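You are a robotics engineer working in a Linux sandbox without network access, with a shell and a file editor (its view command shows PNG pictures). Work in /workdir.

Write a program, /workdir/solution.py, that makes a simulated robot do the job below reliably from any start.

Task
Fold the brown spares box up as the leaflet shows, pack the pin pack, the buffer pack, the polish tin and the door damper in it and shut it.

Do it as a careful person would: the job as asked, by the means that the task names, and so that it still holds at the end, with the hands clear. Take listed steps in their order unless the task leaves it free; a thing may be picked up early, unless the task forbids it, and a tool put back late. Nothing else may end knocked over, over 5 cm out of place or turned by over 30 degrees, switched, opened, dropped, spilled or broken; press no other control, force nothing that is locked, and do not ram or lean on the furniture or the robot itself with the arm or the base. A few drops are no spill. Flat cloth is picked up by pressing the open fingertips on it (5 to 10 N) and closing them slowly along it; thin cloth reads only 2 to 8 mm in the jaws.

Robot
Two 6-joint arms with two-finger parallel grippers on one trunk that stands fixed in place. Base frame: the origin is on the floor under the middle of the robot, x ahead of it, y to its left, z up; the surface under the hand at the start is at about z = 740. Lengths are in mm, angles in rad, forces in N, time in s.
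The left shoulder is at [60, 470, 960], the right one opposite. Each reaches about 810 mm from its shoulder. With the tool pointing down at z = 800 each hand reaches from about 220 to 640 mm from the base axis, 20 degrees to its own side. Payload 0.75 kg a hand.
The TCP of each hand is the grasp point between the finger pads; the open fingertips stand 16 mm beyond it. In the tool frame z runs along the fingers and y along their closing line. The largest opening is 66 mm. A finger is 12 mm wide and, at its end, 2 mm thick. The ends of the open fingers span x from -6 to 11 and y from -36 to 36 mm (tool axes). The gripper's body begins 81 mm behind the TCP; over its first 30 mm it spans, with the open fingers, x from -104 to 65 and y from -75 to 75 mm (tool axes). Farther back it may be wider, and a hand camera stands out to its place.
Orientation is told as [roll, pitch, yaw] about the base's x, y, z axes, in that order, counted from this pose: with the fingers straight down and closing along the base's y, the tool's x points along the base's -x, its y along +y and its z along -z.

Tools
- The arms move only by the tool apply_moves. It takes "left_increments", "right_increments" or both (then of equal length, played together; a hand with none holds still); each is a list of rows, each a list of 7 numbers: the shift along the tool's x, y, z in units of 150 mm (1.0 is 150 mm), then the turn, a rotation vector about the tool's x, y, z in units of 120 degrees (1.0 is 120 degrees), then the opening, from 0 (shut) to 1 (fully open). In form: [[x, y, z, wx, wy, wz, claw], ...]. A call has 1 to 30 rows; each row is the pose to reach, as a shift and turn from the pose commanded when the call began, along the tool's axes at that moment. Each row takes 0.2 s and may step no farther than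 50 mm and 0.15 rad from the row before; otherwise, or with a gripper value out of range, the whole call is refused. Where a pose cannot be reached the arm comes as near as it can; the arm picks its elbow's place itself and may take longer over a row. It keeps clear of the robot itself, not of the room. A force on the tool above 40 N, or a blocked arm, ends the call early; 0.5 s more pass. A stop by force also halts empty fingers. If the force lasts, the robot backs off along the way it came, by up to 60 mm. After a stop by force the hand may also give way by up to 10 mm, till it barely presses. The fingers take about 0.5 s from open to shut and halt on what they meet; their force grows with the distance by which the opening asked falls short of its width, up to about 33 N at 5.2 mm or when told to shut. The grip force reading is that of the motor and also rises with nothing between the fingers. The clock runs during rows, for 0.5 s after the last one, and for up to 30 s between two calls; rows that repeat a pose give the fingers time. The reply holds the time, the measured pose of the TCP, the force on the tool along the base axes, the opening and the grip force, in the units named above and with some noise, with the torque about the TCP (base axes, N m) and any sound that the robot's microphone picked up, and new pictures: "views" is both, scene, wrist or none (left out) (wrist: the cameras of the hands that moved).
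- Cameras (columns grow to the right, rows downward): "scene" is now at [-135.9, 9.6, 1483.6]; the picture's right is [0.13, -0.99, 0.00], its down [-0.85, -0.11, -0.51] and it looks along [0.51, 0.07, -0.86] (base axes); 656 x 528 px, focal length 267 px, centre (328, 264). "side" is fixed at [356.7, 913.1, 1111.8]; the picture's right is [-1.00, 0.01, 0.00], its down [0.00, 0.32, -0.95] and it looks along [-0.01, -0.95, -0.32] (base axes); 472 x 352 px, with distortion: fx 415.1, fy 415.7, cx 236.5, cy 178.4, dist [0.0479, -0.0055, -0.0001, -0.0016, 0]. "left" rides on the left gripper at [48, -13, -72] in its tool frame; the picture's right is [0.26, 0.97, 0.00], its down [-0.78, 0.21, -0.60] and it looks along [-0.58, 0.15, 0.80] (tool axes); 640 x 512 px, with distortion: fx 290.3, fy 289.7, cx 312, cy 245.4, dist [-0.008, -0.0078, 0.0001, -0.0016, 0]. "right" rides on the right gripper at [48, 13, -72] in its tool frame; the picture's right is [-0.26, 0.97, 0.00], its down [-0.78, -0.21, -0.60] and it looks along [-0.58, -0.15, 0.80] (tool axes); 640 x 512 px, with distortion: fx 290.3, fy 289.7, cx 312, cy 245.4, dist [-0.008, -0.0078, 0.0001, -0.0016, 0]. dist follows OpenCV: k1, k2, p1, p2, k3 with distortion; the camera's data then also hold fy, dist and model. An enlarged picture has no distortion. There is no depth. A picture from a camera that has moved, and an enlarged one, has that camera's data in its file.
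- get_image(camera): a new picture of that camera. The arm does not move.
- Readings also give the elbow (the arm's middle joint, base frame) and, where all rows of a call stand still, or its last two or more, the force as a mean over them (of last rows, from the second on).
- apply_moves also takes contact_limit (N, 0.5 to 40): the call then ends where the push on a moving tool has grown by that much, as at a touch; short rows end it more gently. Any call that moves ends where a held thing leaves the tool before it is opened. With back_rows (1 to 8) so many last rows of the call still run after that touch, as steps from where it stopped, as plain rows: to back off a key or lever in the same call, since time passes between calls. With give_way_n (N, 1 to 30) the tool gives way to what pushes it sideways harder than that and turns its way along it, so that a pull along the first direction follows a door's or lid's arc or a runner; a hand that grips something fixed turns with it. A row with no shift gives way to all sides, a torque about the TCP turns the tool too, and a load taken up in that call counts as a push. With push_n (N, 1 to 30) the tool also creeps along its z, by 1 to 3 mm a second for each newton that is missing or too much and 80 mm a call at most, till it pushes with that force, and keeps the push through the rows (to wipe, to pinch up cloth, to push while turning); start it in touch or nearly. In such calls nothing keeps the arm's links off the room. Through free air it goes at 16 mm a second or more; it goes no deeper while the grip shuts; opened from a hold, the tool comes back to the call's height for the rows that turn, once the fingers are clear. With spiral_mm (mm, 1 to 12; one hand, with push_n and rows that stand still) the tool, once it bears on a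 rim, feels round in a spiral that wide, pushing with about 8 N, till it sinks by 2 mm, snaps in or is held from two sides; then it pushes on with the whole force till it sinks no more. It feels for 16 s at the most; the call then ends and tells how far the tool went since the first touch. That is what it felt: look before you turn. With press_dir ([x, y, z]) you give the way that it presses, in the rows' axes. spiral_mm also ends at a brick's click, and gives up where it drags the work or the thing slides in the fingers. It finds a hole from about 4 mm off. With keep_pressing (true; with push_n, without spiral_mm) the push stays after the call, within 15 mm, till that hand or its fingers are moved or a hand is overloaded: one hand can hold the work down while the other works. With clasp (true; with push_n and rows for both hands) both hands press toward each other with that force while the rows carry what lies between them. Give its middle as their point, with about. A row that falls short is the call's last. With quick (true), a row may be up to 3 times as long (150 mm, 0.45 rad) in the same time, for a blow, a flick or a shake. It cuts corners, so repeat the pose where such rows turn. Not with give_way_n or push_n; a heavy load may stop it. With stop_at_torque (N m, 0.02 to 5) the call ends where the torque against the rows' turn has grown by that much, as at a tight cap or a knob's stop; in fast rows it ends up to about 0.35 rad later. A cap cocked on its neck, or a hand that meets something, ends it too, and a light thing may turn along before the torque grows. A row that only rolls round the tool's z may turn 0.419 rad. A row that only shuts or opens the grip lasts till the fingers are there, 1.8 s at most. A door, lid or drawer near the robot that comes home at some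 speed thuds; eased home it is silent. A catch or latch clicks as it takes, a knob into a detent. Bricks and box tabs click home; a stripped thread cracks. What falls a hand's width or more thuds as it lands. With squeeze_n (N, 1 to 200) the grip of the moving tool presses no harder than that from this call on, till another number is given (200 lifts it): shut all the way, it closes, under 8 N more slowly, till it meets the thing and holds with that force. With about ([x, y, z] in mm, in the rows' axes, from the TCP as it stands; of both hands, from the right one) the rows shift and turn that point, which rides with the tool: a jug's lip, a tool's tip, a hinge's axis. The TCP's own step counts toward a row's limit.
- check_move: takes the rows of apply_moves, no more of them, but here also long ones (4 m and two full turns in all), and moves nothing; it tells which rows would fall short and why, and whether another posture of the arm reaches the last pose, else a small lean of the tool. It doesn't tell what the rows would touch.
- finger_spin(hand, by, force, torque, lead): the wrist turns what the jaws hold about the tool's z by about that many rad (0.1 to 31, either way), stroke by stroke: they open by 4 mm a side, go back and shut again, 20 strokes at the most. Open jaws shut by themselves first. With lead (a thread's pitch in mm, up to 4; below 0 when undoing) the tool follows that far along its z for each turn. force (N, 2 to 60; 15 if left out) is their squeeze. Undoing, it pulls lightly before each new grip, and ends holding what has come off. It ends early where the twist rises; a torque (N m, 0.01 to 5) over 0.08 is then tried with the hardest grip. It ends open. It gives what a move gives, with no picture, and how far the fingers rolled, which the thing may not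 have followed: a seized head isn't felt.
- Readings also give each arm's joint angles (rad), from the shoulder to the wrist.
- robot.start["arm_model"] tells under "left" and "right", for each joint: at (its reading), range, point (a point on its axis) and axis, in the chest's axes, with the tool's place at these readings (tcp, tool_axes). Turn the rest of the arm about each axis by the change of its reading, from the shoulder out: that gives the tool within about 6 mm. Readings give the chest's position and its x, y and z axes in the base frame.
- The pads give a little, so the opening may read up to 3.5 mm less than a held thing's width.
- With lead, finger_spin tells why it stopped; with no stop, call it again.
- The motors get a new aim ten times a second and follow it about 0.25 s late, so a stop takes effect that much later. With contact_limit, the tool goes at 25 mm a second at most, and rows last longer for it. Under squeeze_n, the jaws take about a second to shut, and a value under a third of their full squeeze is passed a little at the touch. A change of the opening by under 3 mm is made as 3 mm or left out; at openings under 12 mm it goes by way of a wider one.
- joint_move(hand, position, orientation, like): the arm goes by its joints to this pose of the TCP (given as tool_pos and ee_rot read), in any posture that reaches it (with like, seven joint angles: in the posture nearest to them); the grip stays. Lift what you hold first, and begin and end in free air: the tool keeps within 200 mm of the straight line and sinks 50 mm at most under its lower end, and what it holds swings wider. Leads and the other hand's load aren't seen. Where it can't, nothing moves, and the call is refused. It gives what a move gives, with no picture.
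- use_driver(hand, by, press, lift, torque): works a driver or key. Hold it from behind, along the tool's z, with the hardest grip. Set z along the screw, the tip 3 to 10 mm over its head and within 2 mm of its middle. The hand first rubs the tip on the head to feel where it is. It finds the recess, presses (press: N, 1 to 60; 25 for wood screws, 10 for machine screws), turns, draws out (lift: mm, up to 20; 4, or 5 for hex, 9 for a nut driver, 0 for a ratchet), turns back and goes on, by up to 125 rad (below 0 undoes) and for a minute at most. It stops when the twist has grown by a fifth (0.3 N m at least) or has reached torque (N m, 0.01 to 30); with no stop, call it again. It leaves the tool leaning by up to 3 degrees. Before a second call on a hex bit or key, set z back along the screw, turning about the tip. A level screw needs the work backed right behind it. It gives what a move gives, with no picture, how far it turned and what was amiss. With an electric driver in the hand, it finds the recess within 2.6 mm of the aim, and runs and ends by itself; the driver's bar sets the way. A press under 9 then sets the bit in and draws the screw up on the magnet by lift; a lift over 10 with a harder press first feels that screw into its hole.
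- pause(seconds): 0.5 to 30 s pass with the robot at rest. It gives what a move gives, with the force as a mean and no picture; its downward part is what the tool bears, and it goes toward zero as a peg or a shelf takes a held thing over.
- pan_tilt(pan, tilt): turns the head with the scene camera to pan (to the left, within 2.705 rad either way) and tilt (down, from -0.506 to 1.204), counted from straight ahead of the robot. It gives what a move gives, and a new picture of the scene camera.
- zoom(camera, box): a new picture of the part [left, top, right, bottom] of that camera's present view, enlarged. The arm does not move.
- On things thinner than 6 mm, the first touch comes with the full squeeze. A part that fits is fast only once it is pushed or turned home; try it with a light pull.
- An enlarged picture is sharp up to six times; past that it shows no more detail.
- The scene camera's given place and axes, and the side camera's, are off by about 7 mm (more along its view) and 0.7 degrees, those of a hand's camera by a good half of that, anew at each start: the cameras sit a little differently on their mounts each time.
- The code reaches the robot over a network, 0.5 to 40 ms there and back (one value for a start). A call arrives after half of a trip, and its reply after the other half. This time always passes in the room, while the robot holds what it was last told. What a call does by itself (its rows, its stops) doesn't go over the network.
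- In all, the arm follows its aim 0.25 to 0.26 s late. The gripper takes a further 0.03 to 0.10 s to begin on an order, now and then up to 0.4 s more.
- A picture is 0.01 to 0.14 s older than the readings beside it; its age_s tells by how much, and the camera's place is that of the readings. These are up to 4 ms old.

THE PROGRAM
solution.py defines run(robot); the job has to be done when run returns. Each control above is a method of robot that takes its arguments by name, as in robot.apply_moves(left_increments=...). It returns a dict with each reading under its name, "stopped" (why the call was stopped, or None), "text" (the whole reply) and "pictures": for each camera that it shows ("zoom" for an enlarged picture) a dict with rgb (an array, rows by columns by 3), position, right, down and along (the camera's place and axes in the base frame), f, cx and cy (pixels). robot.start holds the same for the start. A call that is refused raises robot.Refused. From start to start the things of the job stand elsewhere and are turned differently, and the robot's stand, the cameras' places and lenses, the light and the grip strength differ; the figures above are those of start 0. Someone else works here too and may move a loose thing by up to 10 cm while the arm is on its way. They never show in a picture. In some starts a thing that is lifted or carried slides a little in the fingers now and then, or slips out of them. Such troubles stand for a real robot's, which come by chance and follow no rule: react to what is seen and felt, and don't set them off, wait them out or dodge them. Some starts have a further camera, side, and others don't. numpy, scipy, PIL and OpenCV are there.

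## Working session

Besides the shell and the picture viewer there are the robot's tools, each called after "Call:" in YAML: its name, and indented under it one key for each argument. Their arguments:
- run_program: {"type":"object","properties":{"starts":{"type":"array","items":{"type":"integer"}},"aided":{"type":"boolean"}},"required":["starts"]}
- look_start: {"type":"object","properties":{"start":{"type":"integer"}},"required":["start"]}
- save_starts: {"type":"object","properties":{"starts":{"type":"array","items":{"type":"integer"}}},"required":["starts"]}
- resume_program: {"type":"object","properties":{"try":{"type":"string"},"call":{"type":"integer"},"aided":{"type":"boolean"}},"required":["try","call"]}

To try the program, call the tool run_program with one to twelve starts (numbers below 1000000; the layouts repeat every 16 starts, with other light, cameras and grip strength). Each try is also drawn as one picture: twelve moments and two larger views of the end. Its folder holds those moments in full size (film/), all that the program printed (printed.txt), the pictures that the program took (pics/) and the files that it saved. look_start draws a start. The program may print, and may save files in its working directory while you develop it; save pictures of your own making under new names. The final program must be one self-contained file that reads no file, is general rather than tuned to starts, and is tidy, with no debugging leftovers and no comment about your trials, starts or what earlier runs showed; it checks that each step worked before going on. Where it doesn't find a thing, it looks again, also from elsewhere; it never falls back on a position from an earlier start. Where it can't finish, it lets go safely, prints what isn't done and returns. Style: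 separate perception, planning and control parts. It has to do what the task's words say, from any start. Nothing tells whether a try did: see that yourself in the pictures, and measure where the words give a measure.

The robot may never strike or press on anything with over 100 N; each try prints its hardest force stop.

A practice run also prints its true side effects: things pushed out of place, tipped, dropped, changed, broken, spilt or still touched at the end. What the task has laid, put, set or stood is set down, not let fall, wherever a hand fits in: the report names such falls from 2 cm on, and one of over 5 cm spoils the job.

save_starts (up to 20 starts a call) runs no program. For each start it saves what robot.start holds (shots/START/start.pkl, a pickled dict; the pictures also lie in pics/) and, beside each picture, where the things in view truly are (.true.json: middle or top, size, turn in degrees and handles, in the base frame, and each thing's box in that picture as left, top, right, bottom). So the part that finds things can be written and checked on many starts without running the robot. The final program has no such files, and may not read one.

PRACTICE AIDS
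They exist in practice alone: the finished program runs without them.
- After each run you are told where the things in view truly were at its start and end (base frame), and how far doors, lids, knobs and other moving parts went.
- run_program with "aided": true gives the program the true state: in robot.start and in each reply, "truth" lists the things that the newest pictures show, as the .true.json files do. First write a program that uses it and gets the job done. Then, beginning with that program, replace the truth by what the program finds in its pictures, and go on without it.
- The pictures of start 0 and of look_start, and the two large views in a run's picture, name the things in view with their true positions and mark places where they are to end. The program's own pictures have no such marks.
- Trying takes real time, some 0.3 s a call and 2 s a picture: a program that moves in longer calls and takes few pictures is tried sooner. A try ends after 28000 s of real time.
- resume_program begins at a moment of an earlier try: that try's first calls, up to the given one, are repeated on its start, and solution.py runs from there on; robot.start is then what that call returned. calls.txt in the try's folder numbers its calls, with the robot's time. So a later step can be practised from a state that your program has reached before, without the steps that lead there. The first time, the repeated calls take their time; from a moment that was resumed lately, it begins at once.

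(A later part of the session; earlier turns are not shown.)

```bash
cd /workdir; grep -v "swing_up:18[0-9][0-4]" runs/080_start8/log.txt | cut -c1-135 | tail -42 | cut -c3-
```

```text
EP 7 shut the lid call 821 t 1369
 mark 822
 #839 see (389,33,178) err(0,0,-0) li 7 fl 47 nbe 93 nwg 101/104 fbe 94 fwg 100/104
 #841 see (389,33,178) err(0,0,-0) li 7 fl 47 nbe 94 nwg 103 fbe 93 fwg 105
#874 swing_up:1895 BW 44 li 51 nwg 103 fl 52 | r(-1 80 182) F(-4 -4 0) w66 | 389 30 178
#876 swing_up:1895 BW 34 li 44 nwg 103 fl 52 | r(-1 124 170) F(-5 -3 0) w66 | 389 30 178
#878 swing_up:1895 BW 27 li 35 nwg 103 fl 52 | r(-2 160 147) F(-4 -2 -2) w66 | 389 30 178
#880 swing_up:1895 BW 20 li 27 nwg 103 fl 52 | r(-3 195 130) F(-5 -1 -1) w66 | 389 30 178
#882 swing_up:1895 li 19 nbe 94 fbe 93 fl 52 | r(0 292 187) F(-4 -1 0) w66 | 389 30 178
#885 close_lid:2057 BW 14 li 27 nwg 103 fl 52 | r(1 242 88) F(2 1 0) w0 | 389 30 178
#887 close_lid:2059 BW 28 li 36 nwg 103 fl 52 | r(0 184 124) F(0 0 -3) w0 | 389 30 178
#889 close_lid:2059 BW 44 li 49 fbe 93 nwg 103 fl 52 | r(0 120 119) F(4 4 0) w0 | 389 30 178
#891 close_lid:2059 BW 56 li 54 nbe 94 nwg 103 fl 52 | r(-1 103 77) F(3 4 2) w0 | 389 30 178
#893 close_lid:2059 BW 66 li 61 nbe 117 nwg 105 fl 52 | r(-5 90 68) F(13 18 25) w0 | 391 32 178
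#895 close_lid:2061 BW 78 li 59 nbe 139 nwg 119 fl 52 | r(-5 76 69) F(9 12 23) w0 | 391 32 178
#898 close_lid:2063 BW 75 li 56 nbe 95 nwg 105 fl 52 | r(-3 81 70) F(-3 -1 -1) w0 | 392 32 179
#900 close_lid:2063 BW 78 li 52 nbe 94 nwg 103 fl 52 | r(0 75 76) F(0 0 -2) w30 | 392 32 179
#902 close_lid:2064 BW 89 li 47 nbe 94 nwg 103 fl 52 | r(-1 62 75) F(4 5 6) w66 | 392 32 179
#904 close_lid:2064 BW 91 li 45 nbe 103 nwg 103 fl 52 | r(-5 59 74) F(5 12 15) w66 | 392 32 179
#907 close_lid:2066 BW 91 li 45 nbe 108 nwg 103 fl 52 | l(1 -109 69) F(-1 2 -3) w0 | 392 33 179
#909 close_lid:2066 BW 91 li 45 nbe 108 nwg 103 fl 52 | l(0 -110 113) F(0 0 -2) w0 | 392 34 179
#911 close_lid:2067 BW 91 li 50 nbe 108 nwg 103 fl 52 | r(-6 55 72) F(0 7 13) w65 | 392 34 179
#917 close_lid:2069 BW 91 li 50 nbe 108 nwg 103 fl 52 | l(0 -84 122) F(3 -1 0) w0 | 392 35 179
#919 close_lid:2069 BW 91 li 50 nbe 108 nwg 103 fl 52 | l(0 -80 111) F(0 0 2) w0 | 392 35 179
#921 close_lid:2069 BW 91 li 50 nbe 108 nwg 103 fl 56 | l(-1 -75 101) F(4 -4 1) w0 | 392 35 179
#923 close_lid:2070 BW 91 li 48 nbe 103 nwg 103 fl 75 | l(-2 -69 92) F(2 -10 -1) w0 r(-7 53 73) F(0 11 12) w66 | 393 37 178
#925 close_lid:2072 BW 91 li 51 nbe 102 nwg 103 fl 85 | r(-7 52 74) F(1 12 14) w66 l(-2 -68 81) F(0 -6 -2) w0 | 394 39 178
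#927 close_lid:2072 BW 91 li 53 nbe 102 nwg 103 fl 93 | r(-7 50 73) F(1 11 14) w66 l(-1 -68 71) F(0 -5 -2) w0 | 393 40 178
#929 close_lid:2072 BW 91 li 59 nbe 98 nwg 103 fl 107 | r(-6 46 69) F(0 7 11) w66 l(-1 -66 64) F(0 -4 -2) w0 | 393 41 179
#931 close_lid:2072 BW 91 li 64 nbe 97 nwg 103 fl 112 | r(-6 45 67) F(0 7 10) w66 l(0 -66 58) F(0 -2 -1) w0 | 393 41 179
#933 close_lid:2072 BW 90 li 71 nbe 94 nwg 103 fl 112 | r(-3 44 62) F(0 6 8) w66 l(1 -69 55) F(-1 0 0) w0 | 391 41 179
#935 close_lid:2073 BW 86 li 78 nbe 90 nwg 103 fl 90 | l(0 -94 68) F(-2 2 -3) w0 r(-3 47 60) F(0 4 11) w66 | 391 41 179
#937 close_lid:2074 BW 90 li 74 nbe 90 nwg 103 fl 94 | l(0 -95 100) F(0 0 -2) w0 r(-2 44 62) F(3 9 16) w66 | 391 41 179
#939 close_lid:2074 BW 86 li 78 nbe 90 nwg 103 fl 90 | l(-3 -65 95) F(12 -20 11) w2 r(-5 49 62) F(3 13 21) w65 | 393 40 178
 #940 stopped in row 6 (left hand): the force on the tool passed its limit at 45 N (the readings are from after the stop); the comman
 #940 TROUBLE stopped in row 6 (left hand): the force on the tool passed its limit at 45 N (the readings @ shut_lid:2014 close_lid:20
 #945 see (399,34,177) err(0,0,-0) top 85/95 IW 95/85 BW 86 li 79 fl 91 nbe 94 nwg 103 fbe 93 fwg 105
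ILED 7 stopped in row 6 (left hand): the force on the tool passed its limit at 45 N (the readings are from after the stop); the comma
```

```bash
cd /workdir && wc -l src/*.py && diff -r src src_076 | head -300
```

```text
   269 src/a_model.py
   429 src/b_sight.py
   288 src/c_control.py
   315 src/d_plan.py
   795 src/e_job.py
  2096 total
diff -r src/e_job.py src_076/e_job.py
15d14
< LID_HINGES = {"back wall": 92, "lid": 100}, {"flap": 100}
437c436
<         for side, (end, least) in product(("near", "far"), (("back", 82), ("front", 58))):
---
>         for side, (end, least) in product(("near", "far"), (("back", 72), ("front", 58))):
666,671c665
<         if side == "near":
<             # The farther the hand reaches, the more it tilts and the more room it needs behind the ears.
<             beyond = max(0, box.p[0] - 400)
<             self.hold_lid(0.4 * beyond - 42, 206 + beyond / 6, -Y, 32)
<         else:
<             self.hold_lid(42, 202, None, 27)
---
>         self.hold_lid(-42 * s, 202, *((-Y, 32) if side == "near" else (None, 27)))
674,676d667
<     def lid_angle(self):
<         return self.angle("back wall") + self.angle("lid")
< 
678c669
<         return self.angle("back wall") > 82 and self.lid_angle() > 175
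---
>         return self.angle("back wall") > 82 and self.angle("back wall") + self.angle("lid") > 175
681,703c672
<         self.persist(self.is_shut, lambda: self.press_lid() if self.lid_angle() > 140 else self.shut_lid(),
<                      *LID_HINGES, tries=4)
< 
<     def press_lid(self):
<         """Presses a lid home whose flap has gone in part of the way."""
<         point = self.box.at(0, -55, 54)
<         self.press(self.left, point, stance(self.left, [point], self.box.V, 35, -self.box.V), 10)
<         self.hands.wait(8)
<         self.let_go_of_lid()
< 
<     def let_go_of_lid(self):
<         """Eases the left hand off the lid, and gives the lid time to show whether it stays shut."""
<         hands = self.hands
<         hands.relax(self.left)
<         hands.move({self.left: [Aim(self.left.aim.p + Z * 25)]}, step=4)
<         hands.wait(5)
< 
<     def hold_front(self):
<         """Presses the front wall down with the left hand; tells the section across the back wall's hinge."""
<         box = self.bring("lid")
<         point = box.at(0, -79, 54)
<         self.press(self.left, point, stance(self.left, [point], box.V, 35, -box.V), 15)
<         return Section(box.at(0, 81.6, CARD / 2), box.V, Y)
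---
>         self.persist(self.is_shut, self.shut_lid, {"back wall": 92, "lid": 100}, {"flap": 100})
706,712c675,679
<         """Starts from a lid that lies flat, with the ears, the flap and the wings folded as they should be."""
<         self.persist(lambda: self.lid_angle() < 30, self.flatten_lid, *LID_HINGES)
<         self.look(*({f"{side} {part}": 135} for side, part in product(SIGN, ("back ear", "wing"))))
<         self.fold_ears()
<         self.fold_lid()
<         cut = self.hold_front()
<         self.raise_lid(cut)
---
>         box, holder = self.bring("lid"), self.left
>         self.press(holder, box.at(0, -79, 54), stance(holder, [box.at(0, -79, 54)], box.V, 35, -box.V), 15)
>         cut = Section(box.at(0, 81.6, CARD / 2), box.V, Y)
>         if self.angle("back wall") + self.angle("lid") < 30:
>             self.raise_lid(cut)
714,726c681
<         self.box = self.box.folded({"back wall": 89, "lid": 92, "flap": 86, "near back ear": 90, "far back ear": 90})
< 
<     def flatten_lid(self):
<         """Draws a lid that has sprung up back by its flap; bent as it is, its wings would catch on the ears."""
<         hands, arm, cut, box = self.hands, self.right, self.hold_front(), self.box
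<         d, z = cut.place(box.on("flap", 0, 328))
<         self.travel({arm: cut.aim(d - 22, z + 25, 27, 0)})
<         hands.move({arm: [cut.aim(d - 22, z - 25, 27, 0)]})
<         way = [box.folded({name: self.angle(name) * share for name in SAGGING}).on("lid", 0, 268)
<                for share in np.linspace(1, 0.05, 8)]
<         hands.move({arm: [cut.aim(*cut.place(p), lean, 0) for p, lean in zip(way, np.linspace(27, 5, 8))]}, step=12)
<         self.touch_down({arm: box.at(0, 268, CARD / 2)}, 8)
<         hands.wait(6)
---
>         self.box = box.folded({"back wall": 89, "lid": 92, "flap": 86, "near back ear": 90, "far back ear": 90})
757,763c712,713
<         # The back wall must be upright before the lid bends, or the wings catch on the ears.
<         hands.move({arm: [on_lid(*aim, 3.5) for aim in ((45, 10, 110), (68, 10, 75), (74, 10, 30), (78, 0, -6))]},
<                    step=10)
<         hands.move({arm: [on_lid(92, 0, -7, 2)]}, step=4)
<         hands.wait(6)
<         hands.move({arm: [on_lid(90, 12, 15, 3.5), on_lid(90, 30, 42, 3, 30)]}, step=6)
<         hands.move({arm: [on_lid(90, 45, 61, 2, OPEN), astride(55, (-2, -2))]}, step=6)
---
>         hands.move({arm: [on_lid(back, 10, along, 3.5) for back, along in ((45, 110), (70, 75), (90, 66))]}, step=10)
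>         hands.move({arm: [on_lid(90, 25, 64, 3, OPEN), on_lid(90, 45, 61, 2, OPEN), astride(55, (-2, -2))]}, step=6)
779c729,731
<         self.let_go_of_lid()
---
>         hands.relax(helper)
>         hands.move({helper: [Aim(helper.aim.p + Z * 25)]}, step=4)
>         hands.wait(5)
```

```bash
cd /workdir && cat dev/build.sh && cat dev/tail.py
```

```text
#!/bin/bash
# build.sh final | build.sh LAST [trace function names] [trace panel names,comma separated]
cd /workdir; cat src/[a-e]_*.py > solution.py
if [ "$1" != final ]; then cat dev/tail.py >> solution.py; echo "STATES='$STATES'.split(); SPLIT=${SPLIT:-1}; TRACE_V=${TV:--100}; LOUD=${LOUD:-0}; LAST=${1:-7}; TRACE='$2'.split(); TRACE_PANELS=[n for n in '$3'.split(',') if n]" >> solution.py; echo "HOOK = r'''$HOOK'''" >> solution.py; fi
python3 -c "import ast;ast.parse(open('solution.py').read())" && wc -l solution.py


# ================= debug tail
import os, pickle, sys, time as _time, traceback
np.set_printoptions(precision=1, suppress=True, linewidth=200)
_print = print
def print(*a, loud=False):
    with open('log.txt', 'a') as f: _print(*a, file=f)
    if loud or LOUD: _print(*a)
TOLD = []
class Spy:
    def __init__(s, robot):
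        s._r = robot; s.n = 0; s.start = robot.start; s.Refused = robot.Refused; s.truth = {}; s.fresh = {}; s.last = robot.start; s.note(robot.start)
    def note(s, r):
        if r.get('truth') and r.get('pictures'):
            s.fresh = {t['name'].replace('brown spares box ', '').replace('right', 'near').replace('left', 'far').replace('lid wing', 'wing').replace('lid flap', 'flap'): t for t in r['truth']}
            s.truth.update(s.fresh)
    def __getattr__(s, k):
        f = getattr(s._r, k)
        def call(**a):
            r = f(**a); s.n += 1; s.last = r; s.note(r)
            for line in r['text'].splitlines():
                if any(w in line for w in ('heard', 'short by', 'stopped')): print('   #%d' % s.n, line[:170])
            return r
        return call
SHORT = {n: ''.join(w[0] for w in n.split()) if ' ' in n else n[:2] for n in PANELS}
SHORT.update({'near wing': 'nwg', 'far wing': 'fwg', 'front wall': 'FW', 'back wall': 'BW', 'wall top': 'top', 'inner wall': 'IW'})
def _state(spy, box):
    t = spy.truth.get('brown spares box'); out = '(%d,%d,%.0f)' % (*box.p[:2], box.yaw % 360)
    if t: out += ' err(%d,%d,%.0f%s)' % (*(box.p[:2] - t['centre'][:2]), wrap(box.yaw - t['yaw']), ' TILT%d' % t['tilt'] if t['tilt'] > 1 else '')
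    for n, a in box.angles.items():
        g = spy.fresh.get(n, {}).get('now')
        if 'tab' not in n and (abs(a) > 4 or abs(g or 0) > 4) and not (n in LOCKED and a == LOCKED[n] and abs(a - (g or a)) < 8):
            out += ' %s %.0f' % (SHORT[n], a) + ('' if g is None or abs(g - a) < 2.5 else '/%.0f' % g)
    return out
def _wrap(cls, name, after=None, before=None):
    f = getattr(cls, name)
    def g(self, *a, **k):
        if before: before(self, *a, **k)
        try: r = f(self, *a, **k)
        except Trouble as e:
            if not getattr(e, 'told', 0):
                e.told = 1; fr = [x for x in traceback.extract_tb(e.__traceback__) if x.name not in ('g', 'play', 'move')]
                print('   #%d TROUBLE' % SPY.n, str(e)[:90], '@', ' '.join('%s:%d' % (x.name, x.lineno) for x in fr), loud=len(TOLD) < 6); TOLD.append(1)
                if len(TOLD) > 25: raise SystemError('too many troubles')
            raise
        if after: after(self, r, *a, **k)
        return r
    setattr(cls, name, g)
def _follow(self, r, box, *changed):
    if changed: print('   #%d see' % SPY.n, _state(SPY, r))
    if self.place: pickle.dump((SPY.last['pictures']['zoom'], self.place, (box.p, box.R, box.angles), changed, SPY.fresh), open('follow%04d.pkl' % SPY.n, 'wb'))
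_wrap(Sight, 'follow', _follow)
STATE = '/workdir/state'
def _key(r): return '%s_%.1f' % (os.getcwd().split('start')[-1], r['time'])
def _nearest(r):
    s = os.getcwd().split('start')[-1] + '_'
    for f in STATES:
        if f.startswith(s): return f + '.pkl'
    return min((f for f in os.listdir(STATE) if f.startswith(s)), key=lambda f: abs(float(f[len(s):-4]) - r['time']))
def _save(job, step):
    os.makedirs(STATE, exist_ok=True)
    pickle.dump(dict(n=SPY.n, step=step, arms=[(a.errors, a.sent, a.claw, tuple(a.aim)) for a in job.hands.both], clicks=job.hands.clicks, over={k: (v if k != 'rgb' else np.zeros(v.shape, np.uint8)[..., :1]) for k, v in job.sight.overview.__dict__.items()}, place=job.sight.place,
        box=(job.box.p, job.box.R, job.box.angles), room=job.room.__dict__, things={n: (t.p, t.yaw) for n, t in job.things.items()}, locked=job.box.locked), open(f'{STATE}/{_key(SPY.last)}.pkl', 'wb'))
def _load(job):
    d = pickle.load(open(f'{STATE}/{_nearest(SPY.start)}', 'rb')); SPY.n = d['n']
    for a, (e, s, c, aim) in zip(job.hands.both, d['arms']): a.errors, a.sent, a.claw, a.aim = e, s, c, Aim(*aim)
    job.hands.clicks = d['clicks']; job.hands.adrift = False; job.sight.overview = Picture.__new__(Picture); job.sight.overview.__dict__ = d['over']; job.sight.place = d['place']
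    job.box = Box(*d['box']); job.room = Room.__new__(Room); job.room.__dict__ = d['room']; job.things = {n: Thing(KINDS[n], *t) for n, t in d['things'].items()}
    if d['locked']: job.box = job.box.folded(LOCKED)
    return d['step']
def _trace(names):
    f = _move
    def g(self, paths, *a, **k):
        fr = sys._getframe(1); L = fr.f_locals
        if fr.f_code.co_name == 'crease' and 'now' in L: L['cut'].__dict__.setdefault('log', []).append('%d@%d' % (L['now'], L['force']))
        if not (fr.f_code.co_name in names and JOB.box): return f(self, paths, *a, **k)
        n = max(map(len, paths.values())) if SPLIT else 1
        for i in range(n):
            f(self, {arm: aims[i:i + 1] for arm, aims in paths.items() if aims[i:]} if SPLIT else paths, *a, **k)
            JOB.sight.zoom([JOB.box.at(0, TRACE_V, 30)]); t = SPY.truth['brown spares box']
            print('  #%d %s:%d' % (SPY.n, fr.f_code.co_name[:9], fr.f_lineno), *['%s %.0f' % (SHORT[n], SPY.fresh[n]['now']) for n in TRACE_PANELS if n in SPY.fresh], '|', *['%s(%d %d %d) F(%d %d %d) w%.0f' % (a.name[0], *JOB.box.local(a.pose()[0]), *(JOB.box.R.T @ a.force), a.width) for a in paths], '|', *np.int32(t['centre'][:2]), int(t['yaw']) % 360, *(['T%d' % t['tilt']] if t['tilt'] > 1 else []))
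    Hands.move = g
for _n in ('take_bearings', 'fold_side', 'fold_ear', 'raise_front_wall', 'roll_front_wall', 'raise_back_wall', 'pack_one', 'fold_flap', 'fold_wing', 'shut_lid', 'drag', 'tow', 'set_aside', 'withdraw', 'convey', 'nudge', 'recover'):
    _wrap(Job, _n)
_wrap(Job, 'drag', before=lambda s, g: print('   #%d drag (%d,%d,%.0f)->(%d,%d)' % (SPY.n, *s.box.p[:2], s.box.yaw % 360, *g.p[:2])))
_wrap(Job, 'tow', before=lambda s, g: print('   #%d tow (%d,%d,%.0f)->(%d,%d)' % (SPY.n, *s.box.p[:2], s.box.yaw % 360, *g.p[:2])))
_wrap(Job, 'carry', before=lambda s, arm, name, take, lay, place: print('   #%d carry %s %s (%d,%d)->(%d,%d) tilt %.0f roll %.0f' % (SPY.n, arm.name[0], name, *s.things[name].p[:2], *place.p[:2], np.degrees(np.arccos(-take[2, 2])), np.degrees(np.arcsin(take[2, 1])))))
def _seen(s, r, name, near):
    t = SPY.truth.get(name, {}); print('   #%d inspect' % SPY.n, name, r.p, 'L', r.R[:, 0], 'T', r.R[:, 2], 'flat' if r.flat else 'TUMBLED', '| truth', t.get('centre'), t.get('yaw'), t.get('tilt'), loud=True)
_wrap(Job, 'inspect', after=_seen)
def _mark(job, *a):
    if job.box is not None and MARKS: job.hands.wait(0.5); _save(job, STEP); print('   mark', SPY.n, *a)
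for _n in ('fold_side', 'fold_ear', 'fold_flap', 'fold_wing', 'shut_lid', 'roll_front_wall'):
    _wrap(Job, _n, before=_mark)
MARKS = True
def _all(job):
    got = {}
    if not SPY.truth: return ''
    for v in (-110, 0, 110, 260):
        job.sight.zoom([job.box.at(0, v)]); got.update(SPY.fresh)
    return ' '.join('%s %.0f' % (SHORT[n], got[n]['now']) for n in PANELS if n in got and abs(got[n].get('now', 0)) > 3) + ' | ' + ' '.join('%s(%d,%d,%d%s)' % (n[:3], *job.box.local(vec(*got[n]['centre'])), ' T%d' % got[n]['tilt'] if got[n]['tilt'] > 5 else '') for n in KINDS if n in got and job.box.locked)
_move = Hands.move
def _crease(self, paths, *a, **k):
    fr = sys._getframe(1); L = fr.f_locals
    if fr.f_code.co_name == 'crease' and 'now' in L: L['cut'].__dict__.setdefault('log', []).append('%d@%d' % (L['now'], L['force']))
    _move(self, paths, *a, **k)
Hands.move = _crease
_wrap(Job, 'crease', after=lambda s, r, name, cut, *a, **k: print('      crease', name, *getattr(cut, 'log', [])))
def run(robot):
    global SPY, JOB, STEP
    SPY = Spy(robot); JOB = job = Job(SPY); first = _load(job) if robot.start['time'] > 0 else 0
    if TRACE: _trace(TRACE)
    STEP = first; START = int(os.getcwd().split('start')[-1]); exec(HOOK, globals(), locals())
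    for k, (name, step) in list(enumerate(job.steps()))[first:LAST + 1]:
        if k and 'left_joint angles' in SPY.last: _save(job, k)
        STEP = k; print('STEP', k, name, 'call', SPY.n, 't %.0f' % SPY.last['time'])
        try: step()
        except Exception as e:
            if not isinstance(e, Trouble): print(traceback.format_exc())
            print('FAILED', k, e, loud=True); job.withdraw(); break
        if k == 0: print('   edge', job.room.edge, 'depth', [int(job.room.depth(y)) for y in (150, 0, -150, -300)], _state(SPY, job.box))
        if k in (2, 3, 6): print('   truth', _all(job))
        job.hands.wait(0.5)
    else:
        if LAST < 7: _save(job, LAST + 1)
        print('END call', SPY.n, 't %.0f' % SPY.last['time'], _all(job), loud=True)
_wrap(Job, 'nudge', after=lambda s, r, name, t: print('   #%d nudged to' % SPY.n, r, 'tip', s.left.pose()[0], 'F', s.left.force, loud=True))
```

```bash
cd /workdir && sed -n 640,800p src/e_job.py
```

```text
            self.persist(lambda: self.angle(name) > 86, lambda: self.fold_wing(side), lying, {name: 135})

    def hold_lid(self, u, v, toward, least):
        """Presses the lid flat on the table with the left hand."""
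        box, arm = self.box, self.left
        point, start = box.at(u, v, CARD / 2), box.on("lid", u, v, 25)
        toward = level(point - arm.shoulder) if toward is None else toward
        R = stance(arm, [point, start + Z * 30], toward, least, -np.sign(u) * toward)
        self.travel({arm: Aim(vec(*start[:2], max(start[2] + 20, TABLE + 110)), R, 0)})
        self.sight.confirm(box)
        self.hands.move({arm: [Aim(start)]})
        self.hands.settle(arm, within=2)
        way = [box.folded({name: self.angle(name) * share for name in ("back wall", "lid")}).on("lid", u, v)
               for share in (1, 0.8, 0.6, 0.4, 0.2)]
        self.hands.move({arm: [*(Aim(p) for p in way if p[2] > point[2] + 9), Aim(point + Z * 9)]}, step=8)
        self.touch_down({arm: point}, 18)
        self.box = box.folded({"back wall": 0, "lid": 0})

    def fold_flap(self):
        """The flap is creased less than the rest: its spring against the front wall keeps the lid shut."""
        box = self.bring("flap")
        self.hold_lid(45, 200, None, 27)
        self.crease("flap", Section(box.at(-45, 285.4), box.V, Y), 42.6, 102, 0, leans=(8, 20))

    def fold_wing(self, side):
        box, s = self.bring(side + " wing"), SIGN[side]
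        if side == "near":
            # The farther the hand reaches, the more it tilts and the more room it needs behind the ears.
            beyond = max(0, box.p[0] - 400)
            self.hold_lid(0.4 * beyond - 42, 206 + beyond / 6, -Y, 32)
        else:
            self.hold_lid(42, 202, None, 27)
        self.crease(side + " wing", Section(box.at(92.3 * s, 225), box.U * s, X), 42.7, 157, 6)

    def lid_angle(self):
        return self.angle("back wall") + self.angle("lid")

    def is_shut(self):
        return self.angle("back wall") > 82 and self.lid_angle() > 175

    def shut(self):
        self.persist(self.is_shut, lambda: self.press_lid() if self.lid_angle() > 140 else self.shut_lid(),
                     *LID_HINGES, tries=4)

    def press_lid(self):
        """Presses a lid home whose flap has gone in part of the way."""
        point = self.box.at(0, -55, 54)
        self.press(self.left, point, stance(self.left, [point], self.box.V, 35, -self.box.V), 10)
        self.hands.wait(8)
        self.let_go_of_lid()

    def let_go_of_lid(self):
        """Eases the left hand off the lid, and gives the lid time to show whether it stays shut."""
        hands = self.hands
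        hands.relax(self.left)
        hands.move({self.left: [Aim(self.left.aim.p + Z * 25)]}, step=4)
        hands.wait(5)

    def hold_front(self):
        """Presses the front wall down with the left hand; tells the section across the back wall's hinge."""
        box = self.bring("lid")
        point = box.at(0, -79, 54)
        self.press(self.left, point, stance(self.left, [point], box.V, 35, -box.V), 15)
        return Section(box.at(0, 81.6, CARD / 2), box.V, Y)

    def shut_lid(self):
        """Starts from a lid that lies flat, with the ears, the flap and the wings folded as they should be."""
        self.persist(lambda: self.lid_angle() < 30, self.flatten_lid, *LID_HINGES)
        self.look(*({f"{side} {part}": 135} for side, part in product(SIGN, ("back ear", "wing"))))
        self.fold_ears()
        self.fold_lid()
        cut = self.hold_front()
        self.raise_lid(cut)
        self.close_lid(cut)
        self.box = self.box.folded({"back wall": 89, "lid": 92, "flap": 86, "near back ear": 90, "far back ear": 90})

    def flatten_lid(self):
        """Draws a lid that has sprung up back by its flap; bent as it is, its wings would catch on the ears."""
        hands, arm, cut, box = self.hands, self.right, self.hold_front(), self.box
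        d, z = cut.place(box.on("flap", 0, 328))
        self.travel({arm: cut.aim(d - 22, z + 25, 27, 0)})
        hands.move({arm: [cut.aim(d - 22, z - 25, 27, 0)]})
        way = [box.folded({name: self.angle(name) * share for name in SAGGING}).on("lid", 0, 268)
               for share in np.linspace(1, 0.05, 8)]
        hands.move({arm: [cut.aim(*cut.place(p), lean, 0) for p, lean in zip(way, np.linspace(27, 5, 8))]}, step=12)
        self.touch_down({arm: box.at(0, 268, CARD / 2)}, 8)
        hands.wait(6)

    def raise_lid(self, cut):
        """Lifts the lid a little by its flap, so that a finger gets under it, and swings it up."""
        hands, arm, length = self.hands, self.right, 203.8
        self.travel({arm: cut.aim(length + 30, 110, 15, 50, finger=0)})
        hands.move({arm: [cut.aim(length + 7, 30, 15, 50, finger=0)]})
        hands.settle(arm, within=2)
        if hands.grip(arm, FULL_GRIP) < 0.8:
            raise Trouble("the fingers missed the flap")
        hands.move({arm: [cut.aim(length - 1, 56, 6, 0), cut.aim(length - 13, 86, -3, 0)]}, step=8)
        hands.move({arm: [Aim(w=50)]}, rest=2)
        hands.move({arm: [cut.aim(length - 13, 130, 5, finger=0), cut.aim(length + 35, 90, 25),
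                          cut.aim(length + 30, 8, 40)]})
        self.swing_up(cut, length, 158, 102, rest=8)

    def close_lid(self, cut):
        """The right hand spans the lid's hinge and bends the lid down, while the left one tucks the flap in."""
        hands, box, arm, helper = self.hands, self.box, self.right, self.left

        def on_lid(back, lid, along, off, w=0):
            return cut.aim(*(polar(51, back) + polar(along, back + lid) + polar(off, back + lid - 90)), 45, w, finger=-1)

        def astride(lid, push):
            return cut.aim(1.4, 41, 99 - lid, push=push)

        def on_flap(flap):
            return Aim(box.folded({"back wall": 90, "lid": 60, "flap": flap}).on("flap", 0, 318.4, -3.3))

        self.travel({arm: on_lid(20, 0, 190, 3.5)})
        hands.move({arm: [on_lid(30, 5, 130, 15)]})
        # The back wall must be upright before the lid bends, or the wings catch on the ears.
        hands.move({arm: [on_lid(*aim, 3.5) for aim in ((45, 10, 110), (68, 10, 75), (74, 10, 30), (78, 0, -6))]},
                   step=10)
        hands.move({arm: [on_lid(92, 0, -7, 2)]}, step=4)
        hands.wait(6)
        hands.move({arm: [on_lid(90, 12, 15, 3.5), on_lid(90, 30, 42, 3, 30)]}, step=6)
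        hands.move({arm: [on_lid(90, 45, 61, 2, OPEN), astride(55, (-2, -2))]}, step=6)
        hands.relax(helper)
        hands.move({helper: [Aim(box.at(0, -110, 70)), Aim(box.at(0, -110, 115))]}, step=12)
        hands.move({arm: [astride(60, (-3, -3))]}, step=6)
        hands.settle(helper)
        hands.move({helper: [on_flap(flap) for flap in (45, 65, 85)]}, step=5)
        hands.move({helper: [on_flap(103)._replace(F=box.V * 3)], arm: [astride(60, (-7, -3))]}, step=5, rest=1)
        for lid, v, z in TUCK:
            hands.move({arm: [astride(lid, (-7, -3))], helper: [Aim(box.at(0, v, z))]}, step=4)
        hands.move({helper: [Aim(box.at(0, -95, 68), F=ZERO)], arm: [astride(83, (-3, -5))]}, step=8)
        hands.move({helper: [Aim(box.at(0, -95, 100)), Aim(box.at(0, -55, 95))], arm: [astride(88, (-3, -6))]}, step=8)
        hands.move({helper: [Aim(box.at(0, -55, 62))], arm: [astride(91, (-3, -3))]}, step=6)
        self.touch_down({helper: box.at(0, -55, 54)}, 10)
        hands.wait(8)
        hands.relax(arm)
        hands.move({arm: [cut.aim(10, 50, 8), cut.aim(10, 80, 8)]}, step=6)
        self.let_go_of_lid()


def run(robot):
    job = Job(robot)
    steps = job.steps()
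    for number, (_, step) in enumerate(steps):
        try:
            step()
        except (Trouble, robot.Refused) as trouble:
            print(f"Stopped: {trouble}. Not done: {', '.join(name for name, _ in steps[number:])}.")
            try:
                job.withdraw()
            except (Trouble, robot.Refused):
                print("The hands could not be taken clear.")
            return
    print("The box is folded, packed and shut.")
```

```bash
cd /workdir && sed -n 1,135p src/e_job.py
```

```text
# ---------------------------------------------------------------- the job

# The outer finger's way while it drags a panel up by its edge: d and z in panel lengths, and the share of its push.
LIFT = ((1, 0, 1), (0.95, 0.25, 0.9), (0.83, 0.5, 0.8), (0.62, 0.68, 0.6), (0.35, 0.8, 0.45))
# The inner finger's way while it sets the front wall upright, bends its top over and rolls the inner wall in:
# d, z, the lean, the opening and the push.
UPRIGHT = ((36, 80, 23, 50, (-3, 2)), (2, 94, 23, 60, (-4, 0)))
BEND = ((-16, 95, 23, 60, (-5, -2)), (-30, 87, 26, 58, (-4, -3)))
ROLL = ((-41, 73, 33, 54, (-2, -3)), (-45, 61, 22, 54, (-1, -6)), (-45, 50, 14, 52, (0, -8)),
        (-41, 38, 9, 48, (2, -8)), (-35, 27, 5, 42, (4, -6)), (-28, 17, 2, 36, (4, -4)), (-24, 6, 0, 32, (4, 0)))
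# The lid's angle, and v and z of the finger that keeps the flap in, while the flap passes the front wall.
TUCK = ((66, -63, 86), (70, -63, 77), (74, -63, 69), (78, -65, 62), (81, -69, 60))
LID_HINGES = {"back wall": 92, "lid": 100}, {"flap": 100}
FULL_GRIP, LIGHT_GRIP = 200, 10


class Job:
    """The steps of the job, and what is known of the table."""

    def __init__(self, robot):
        self.robot = robot
        self.hands = Hands(robot)
        self.left, self.right = self.hands.both
        self.sight = Sight(self.hands)
        self.box = self.room = None
        self.things, self.fallen = {}, set()

    def steps(self):
        return [("find the blank and the things", self.survey),
                ("fold the sides up", self.fold_sides),
                ("fold the ears in", self.fold_ears),
                ("roll the front wall in", self.fold_front),
                ("fold the back wall up", self.fold_back),
                ("pack the things", self.pack),
                ("fold the flap and the wings in", self.fold_lid),
                ("shut the lid", self.shut)]

    def persist(self, done, action, *changed, tries=3):
        """Repeats an action until a new look shows that it has worked."""
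        reason = "it did not work"
        for _ in range(tries):
            if done():
                return
            try:
                action()
            except Trouble as trouble:
                reason = str(trouble)
            self.look(*changed)
        if not done():
            raise Trouble(reason)

    def angle(self, name):
        return self.box.angles[name]

    # Moving about

    def travel(self, aims):
        floor = headroom(self.box) if self.box else lambda p: 0
        self.hands.move({arm: arm.route(*aim[:3], floor) for arm, aim in aims.items()}, step=45, swing=0.14)

    def withdraw(self):
        """Takes both hands out of the camera's way; one after the other, if they hinder each other."""
        hands = self.hands
        for arms in (hands.both, [self.right], [self.left], hands.both, [self.left], [self.right], hands.both):
            try:
                self.park(arms)
            except Trouble:
                continue
            if len(arms) == 2:
                return hands.resync()
        raise Trouble("the hands cannot be taken clear")

    def park(self, arms):
        hands = self.hands
        hands.relax(*arms)
        holding = {arm: [Aim(w=min(OPEN, arm.width + 14))] for arm in arms if arm.claw < arm.width - 1.5}
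        if holding:
            hands.move(holding, rest=2)
        if len(arms) == 1:
            hands.move({arm: [Aim(arm.aim.p + vec(0, 15 * arm.side, 15))] for arm in arms})
        hands.rise(*arms)
        self.travel({arm: Aim(vec(330, 470 * arm.side, TABLE + 260), DOWN) for arm in arms})

    def look(self, *changed):
        """Withdraws the hands and finds the box again; what lies in it has moved along."""
        self.withdraw()
        before, box = self.box, self.sight.follow(self.box, *changed)
        self.things |= {name: thing._replace(p=box.at(*before.local(thing.p)), yaw=thing.yaw + box.yaw - before.yaw)
                        for name, thing in self.things.items() if within_walls(before, thing.p)}
        self.box = box

    def view_from(self, arm, p, R, w=OPEN):
        self.travel({arm: Aim(p, R, w)})
        self.hands.move({arm: [Aim()]}, rest=1)
        return self.sight.from_hand(arm)

    def press(self, arm, point, R, force):
        """Holds the card down with the shut fingertips."""
        self.travel({arm: Aim(point + Z * 70, R, 0)})
        self.sight.confirm(self.box)
        self.hands.move({arm: [Aim(point + Z * 12)]})
        self.touch_down({arm: point}, force)

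    def touch_down(self, points, force):
        self.hands.settle(*points, within=2)
        self.hands.move({arm: [Aim(p), Aim(F=-4 * Z)] for arm, p in points.items()}, step=4, rest=2)
        for arm in points:
            self.hands.bear(arm, force)

    # Looking round

    def survey(self):
        self.withdraw()
        for pan, tilt in ((0, 0.95), (0, 0.95), (0.25, 1.05), (-0.25, 1.05)):
            try:
                return self.take_bearings(pan, tilt)
            except Trouble as trouble:
                reason = str(trouble)
                self.withdraw()
        raise Trouble(reason)

    def take_bearings(self, pan, tilt):
        """Uses the flat blank as a target that ties both arms and all cameras together."""
        sight = self.sight
        sight.turn_head(pan, tilt)
        before = sight.search(FLAT.placed(400, -60, 180))
        sight.register(before)
        views = []
        for arm in self.hands.both:
            for p, R in viewpoints(arm, before.at(0, 60)):
                self.travel({arm: Aim(p, R, OPEN)})
                self.hands.move({arm: [Aim()]}, rest=1)
                reply = self.hands.take(self.robot.get_image(camera=arm.name))
```

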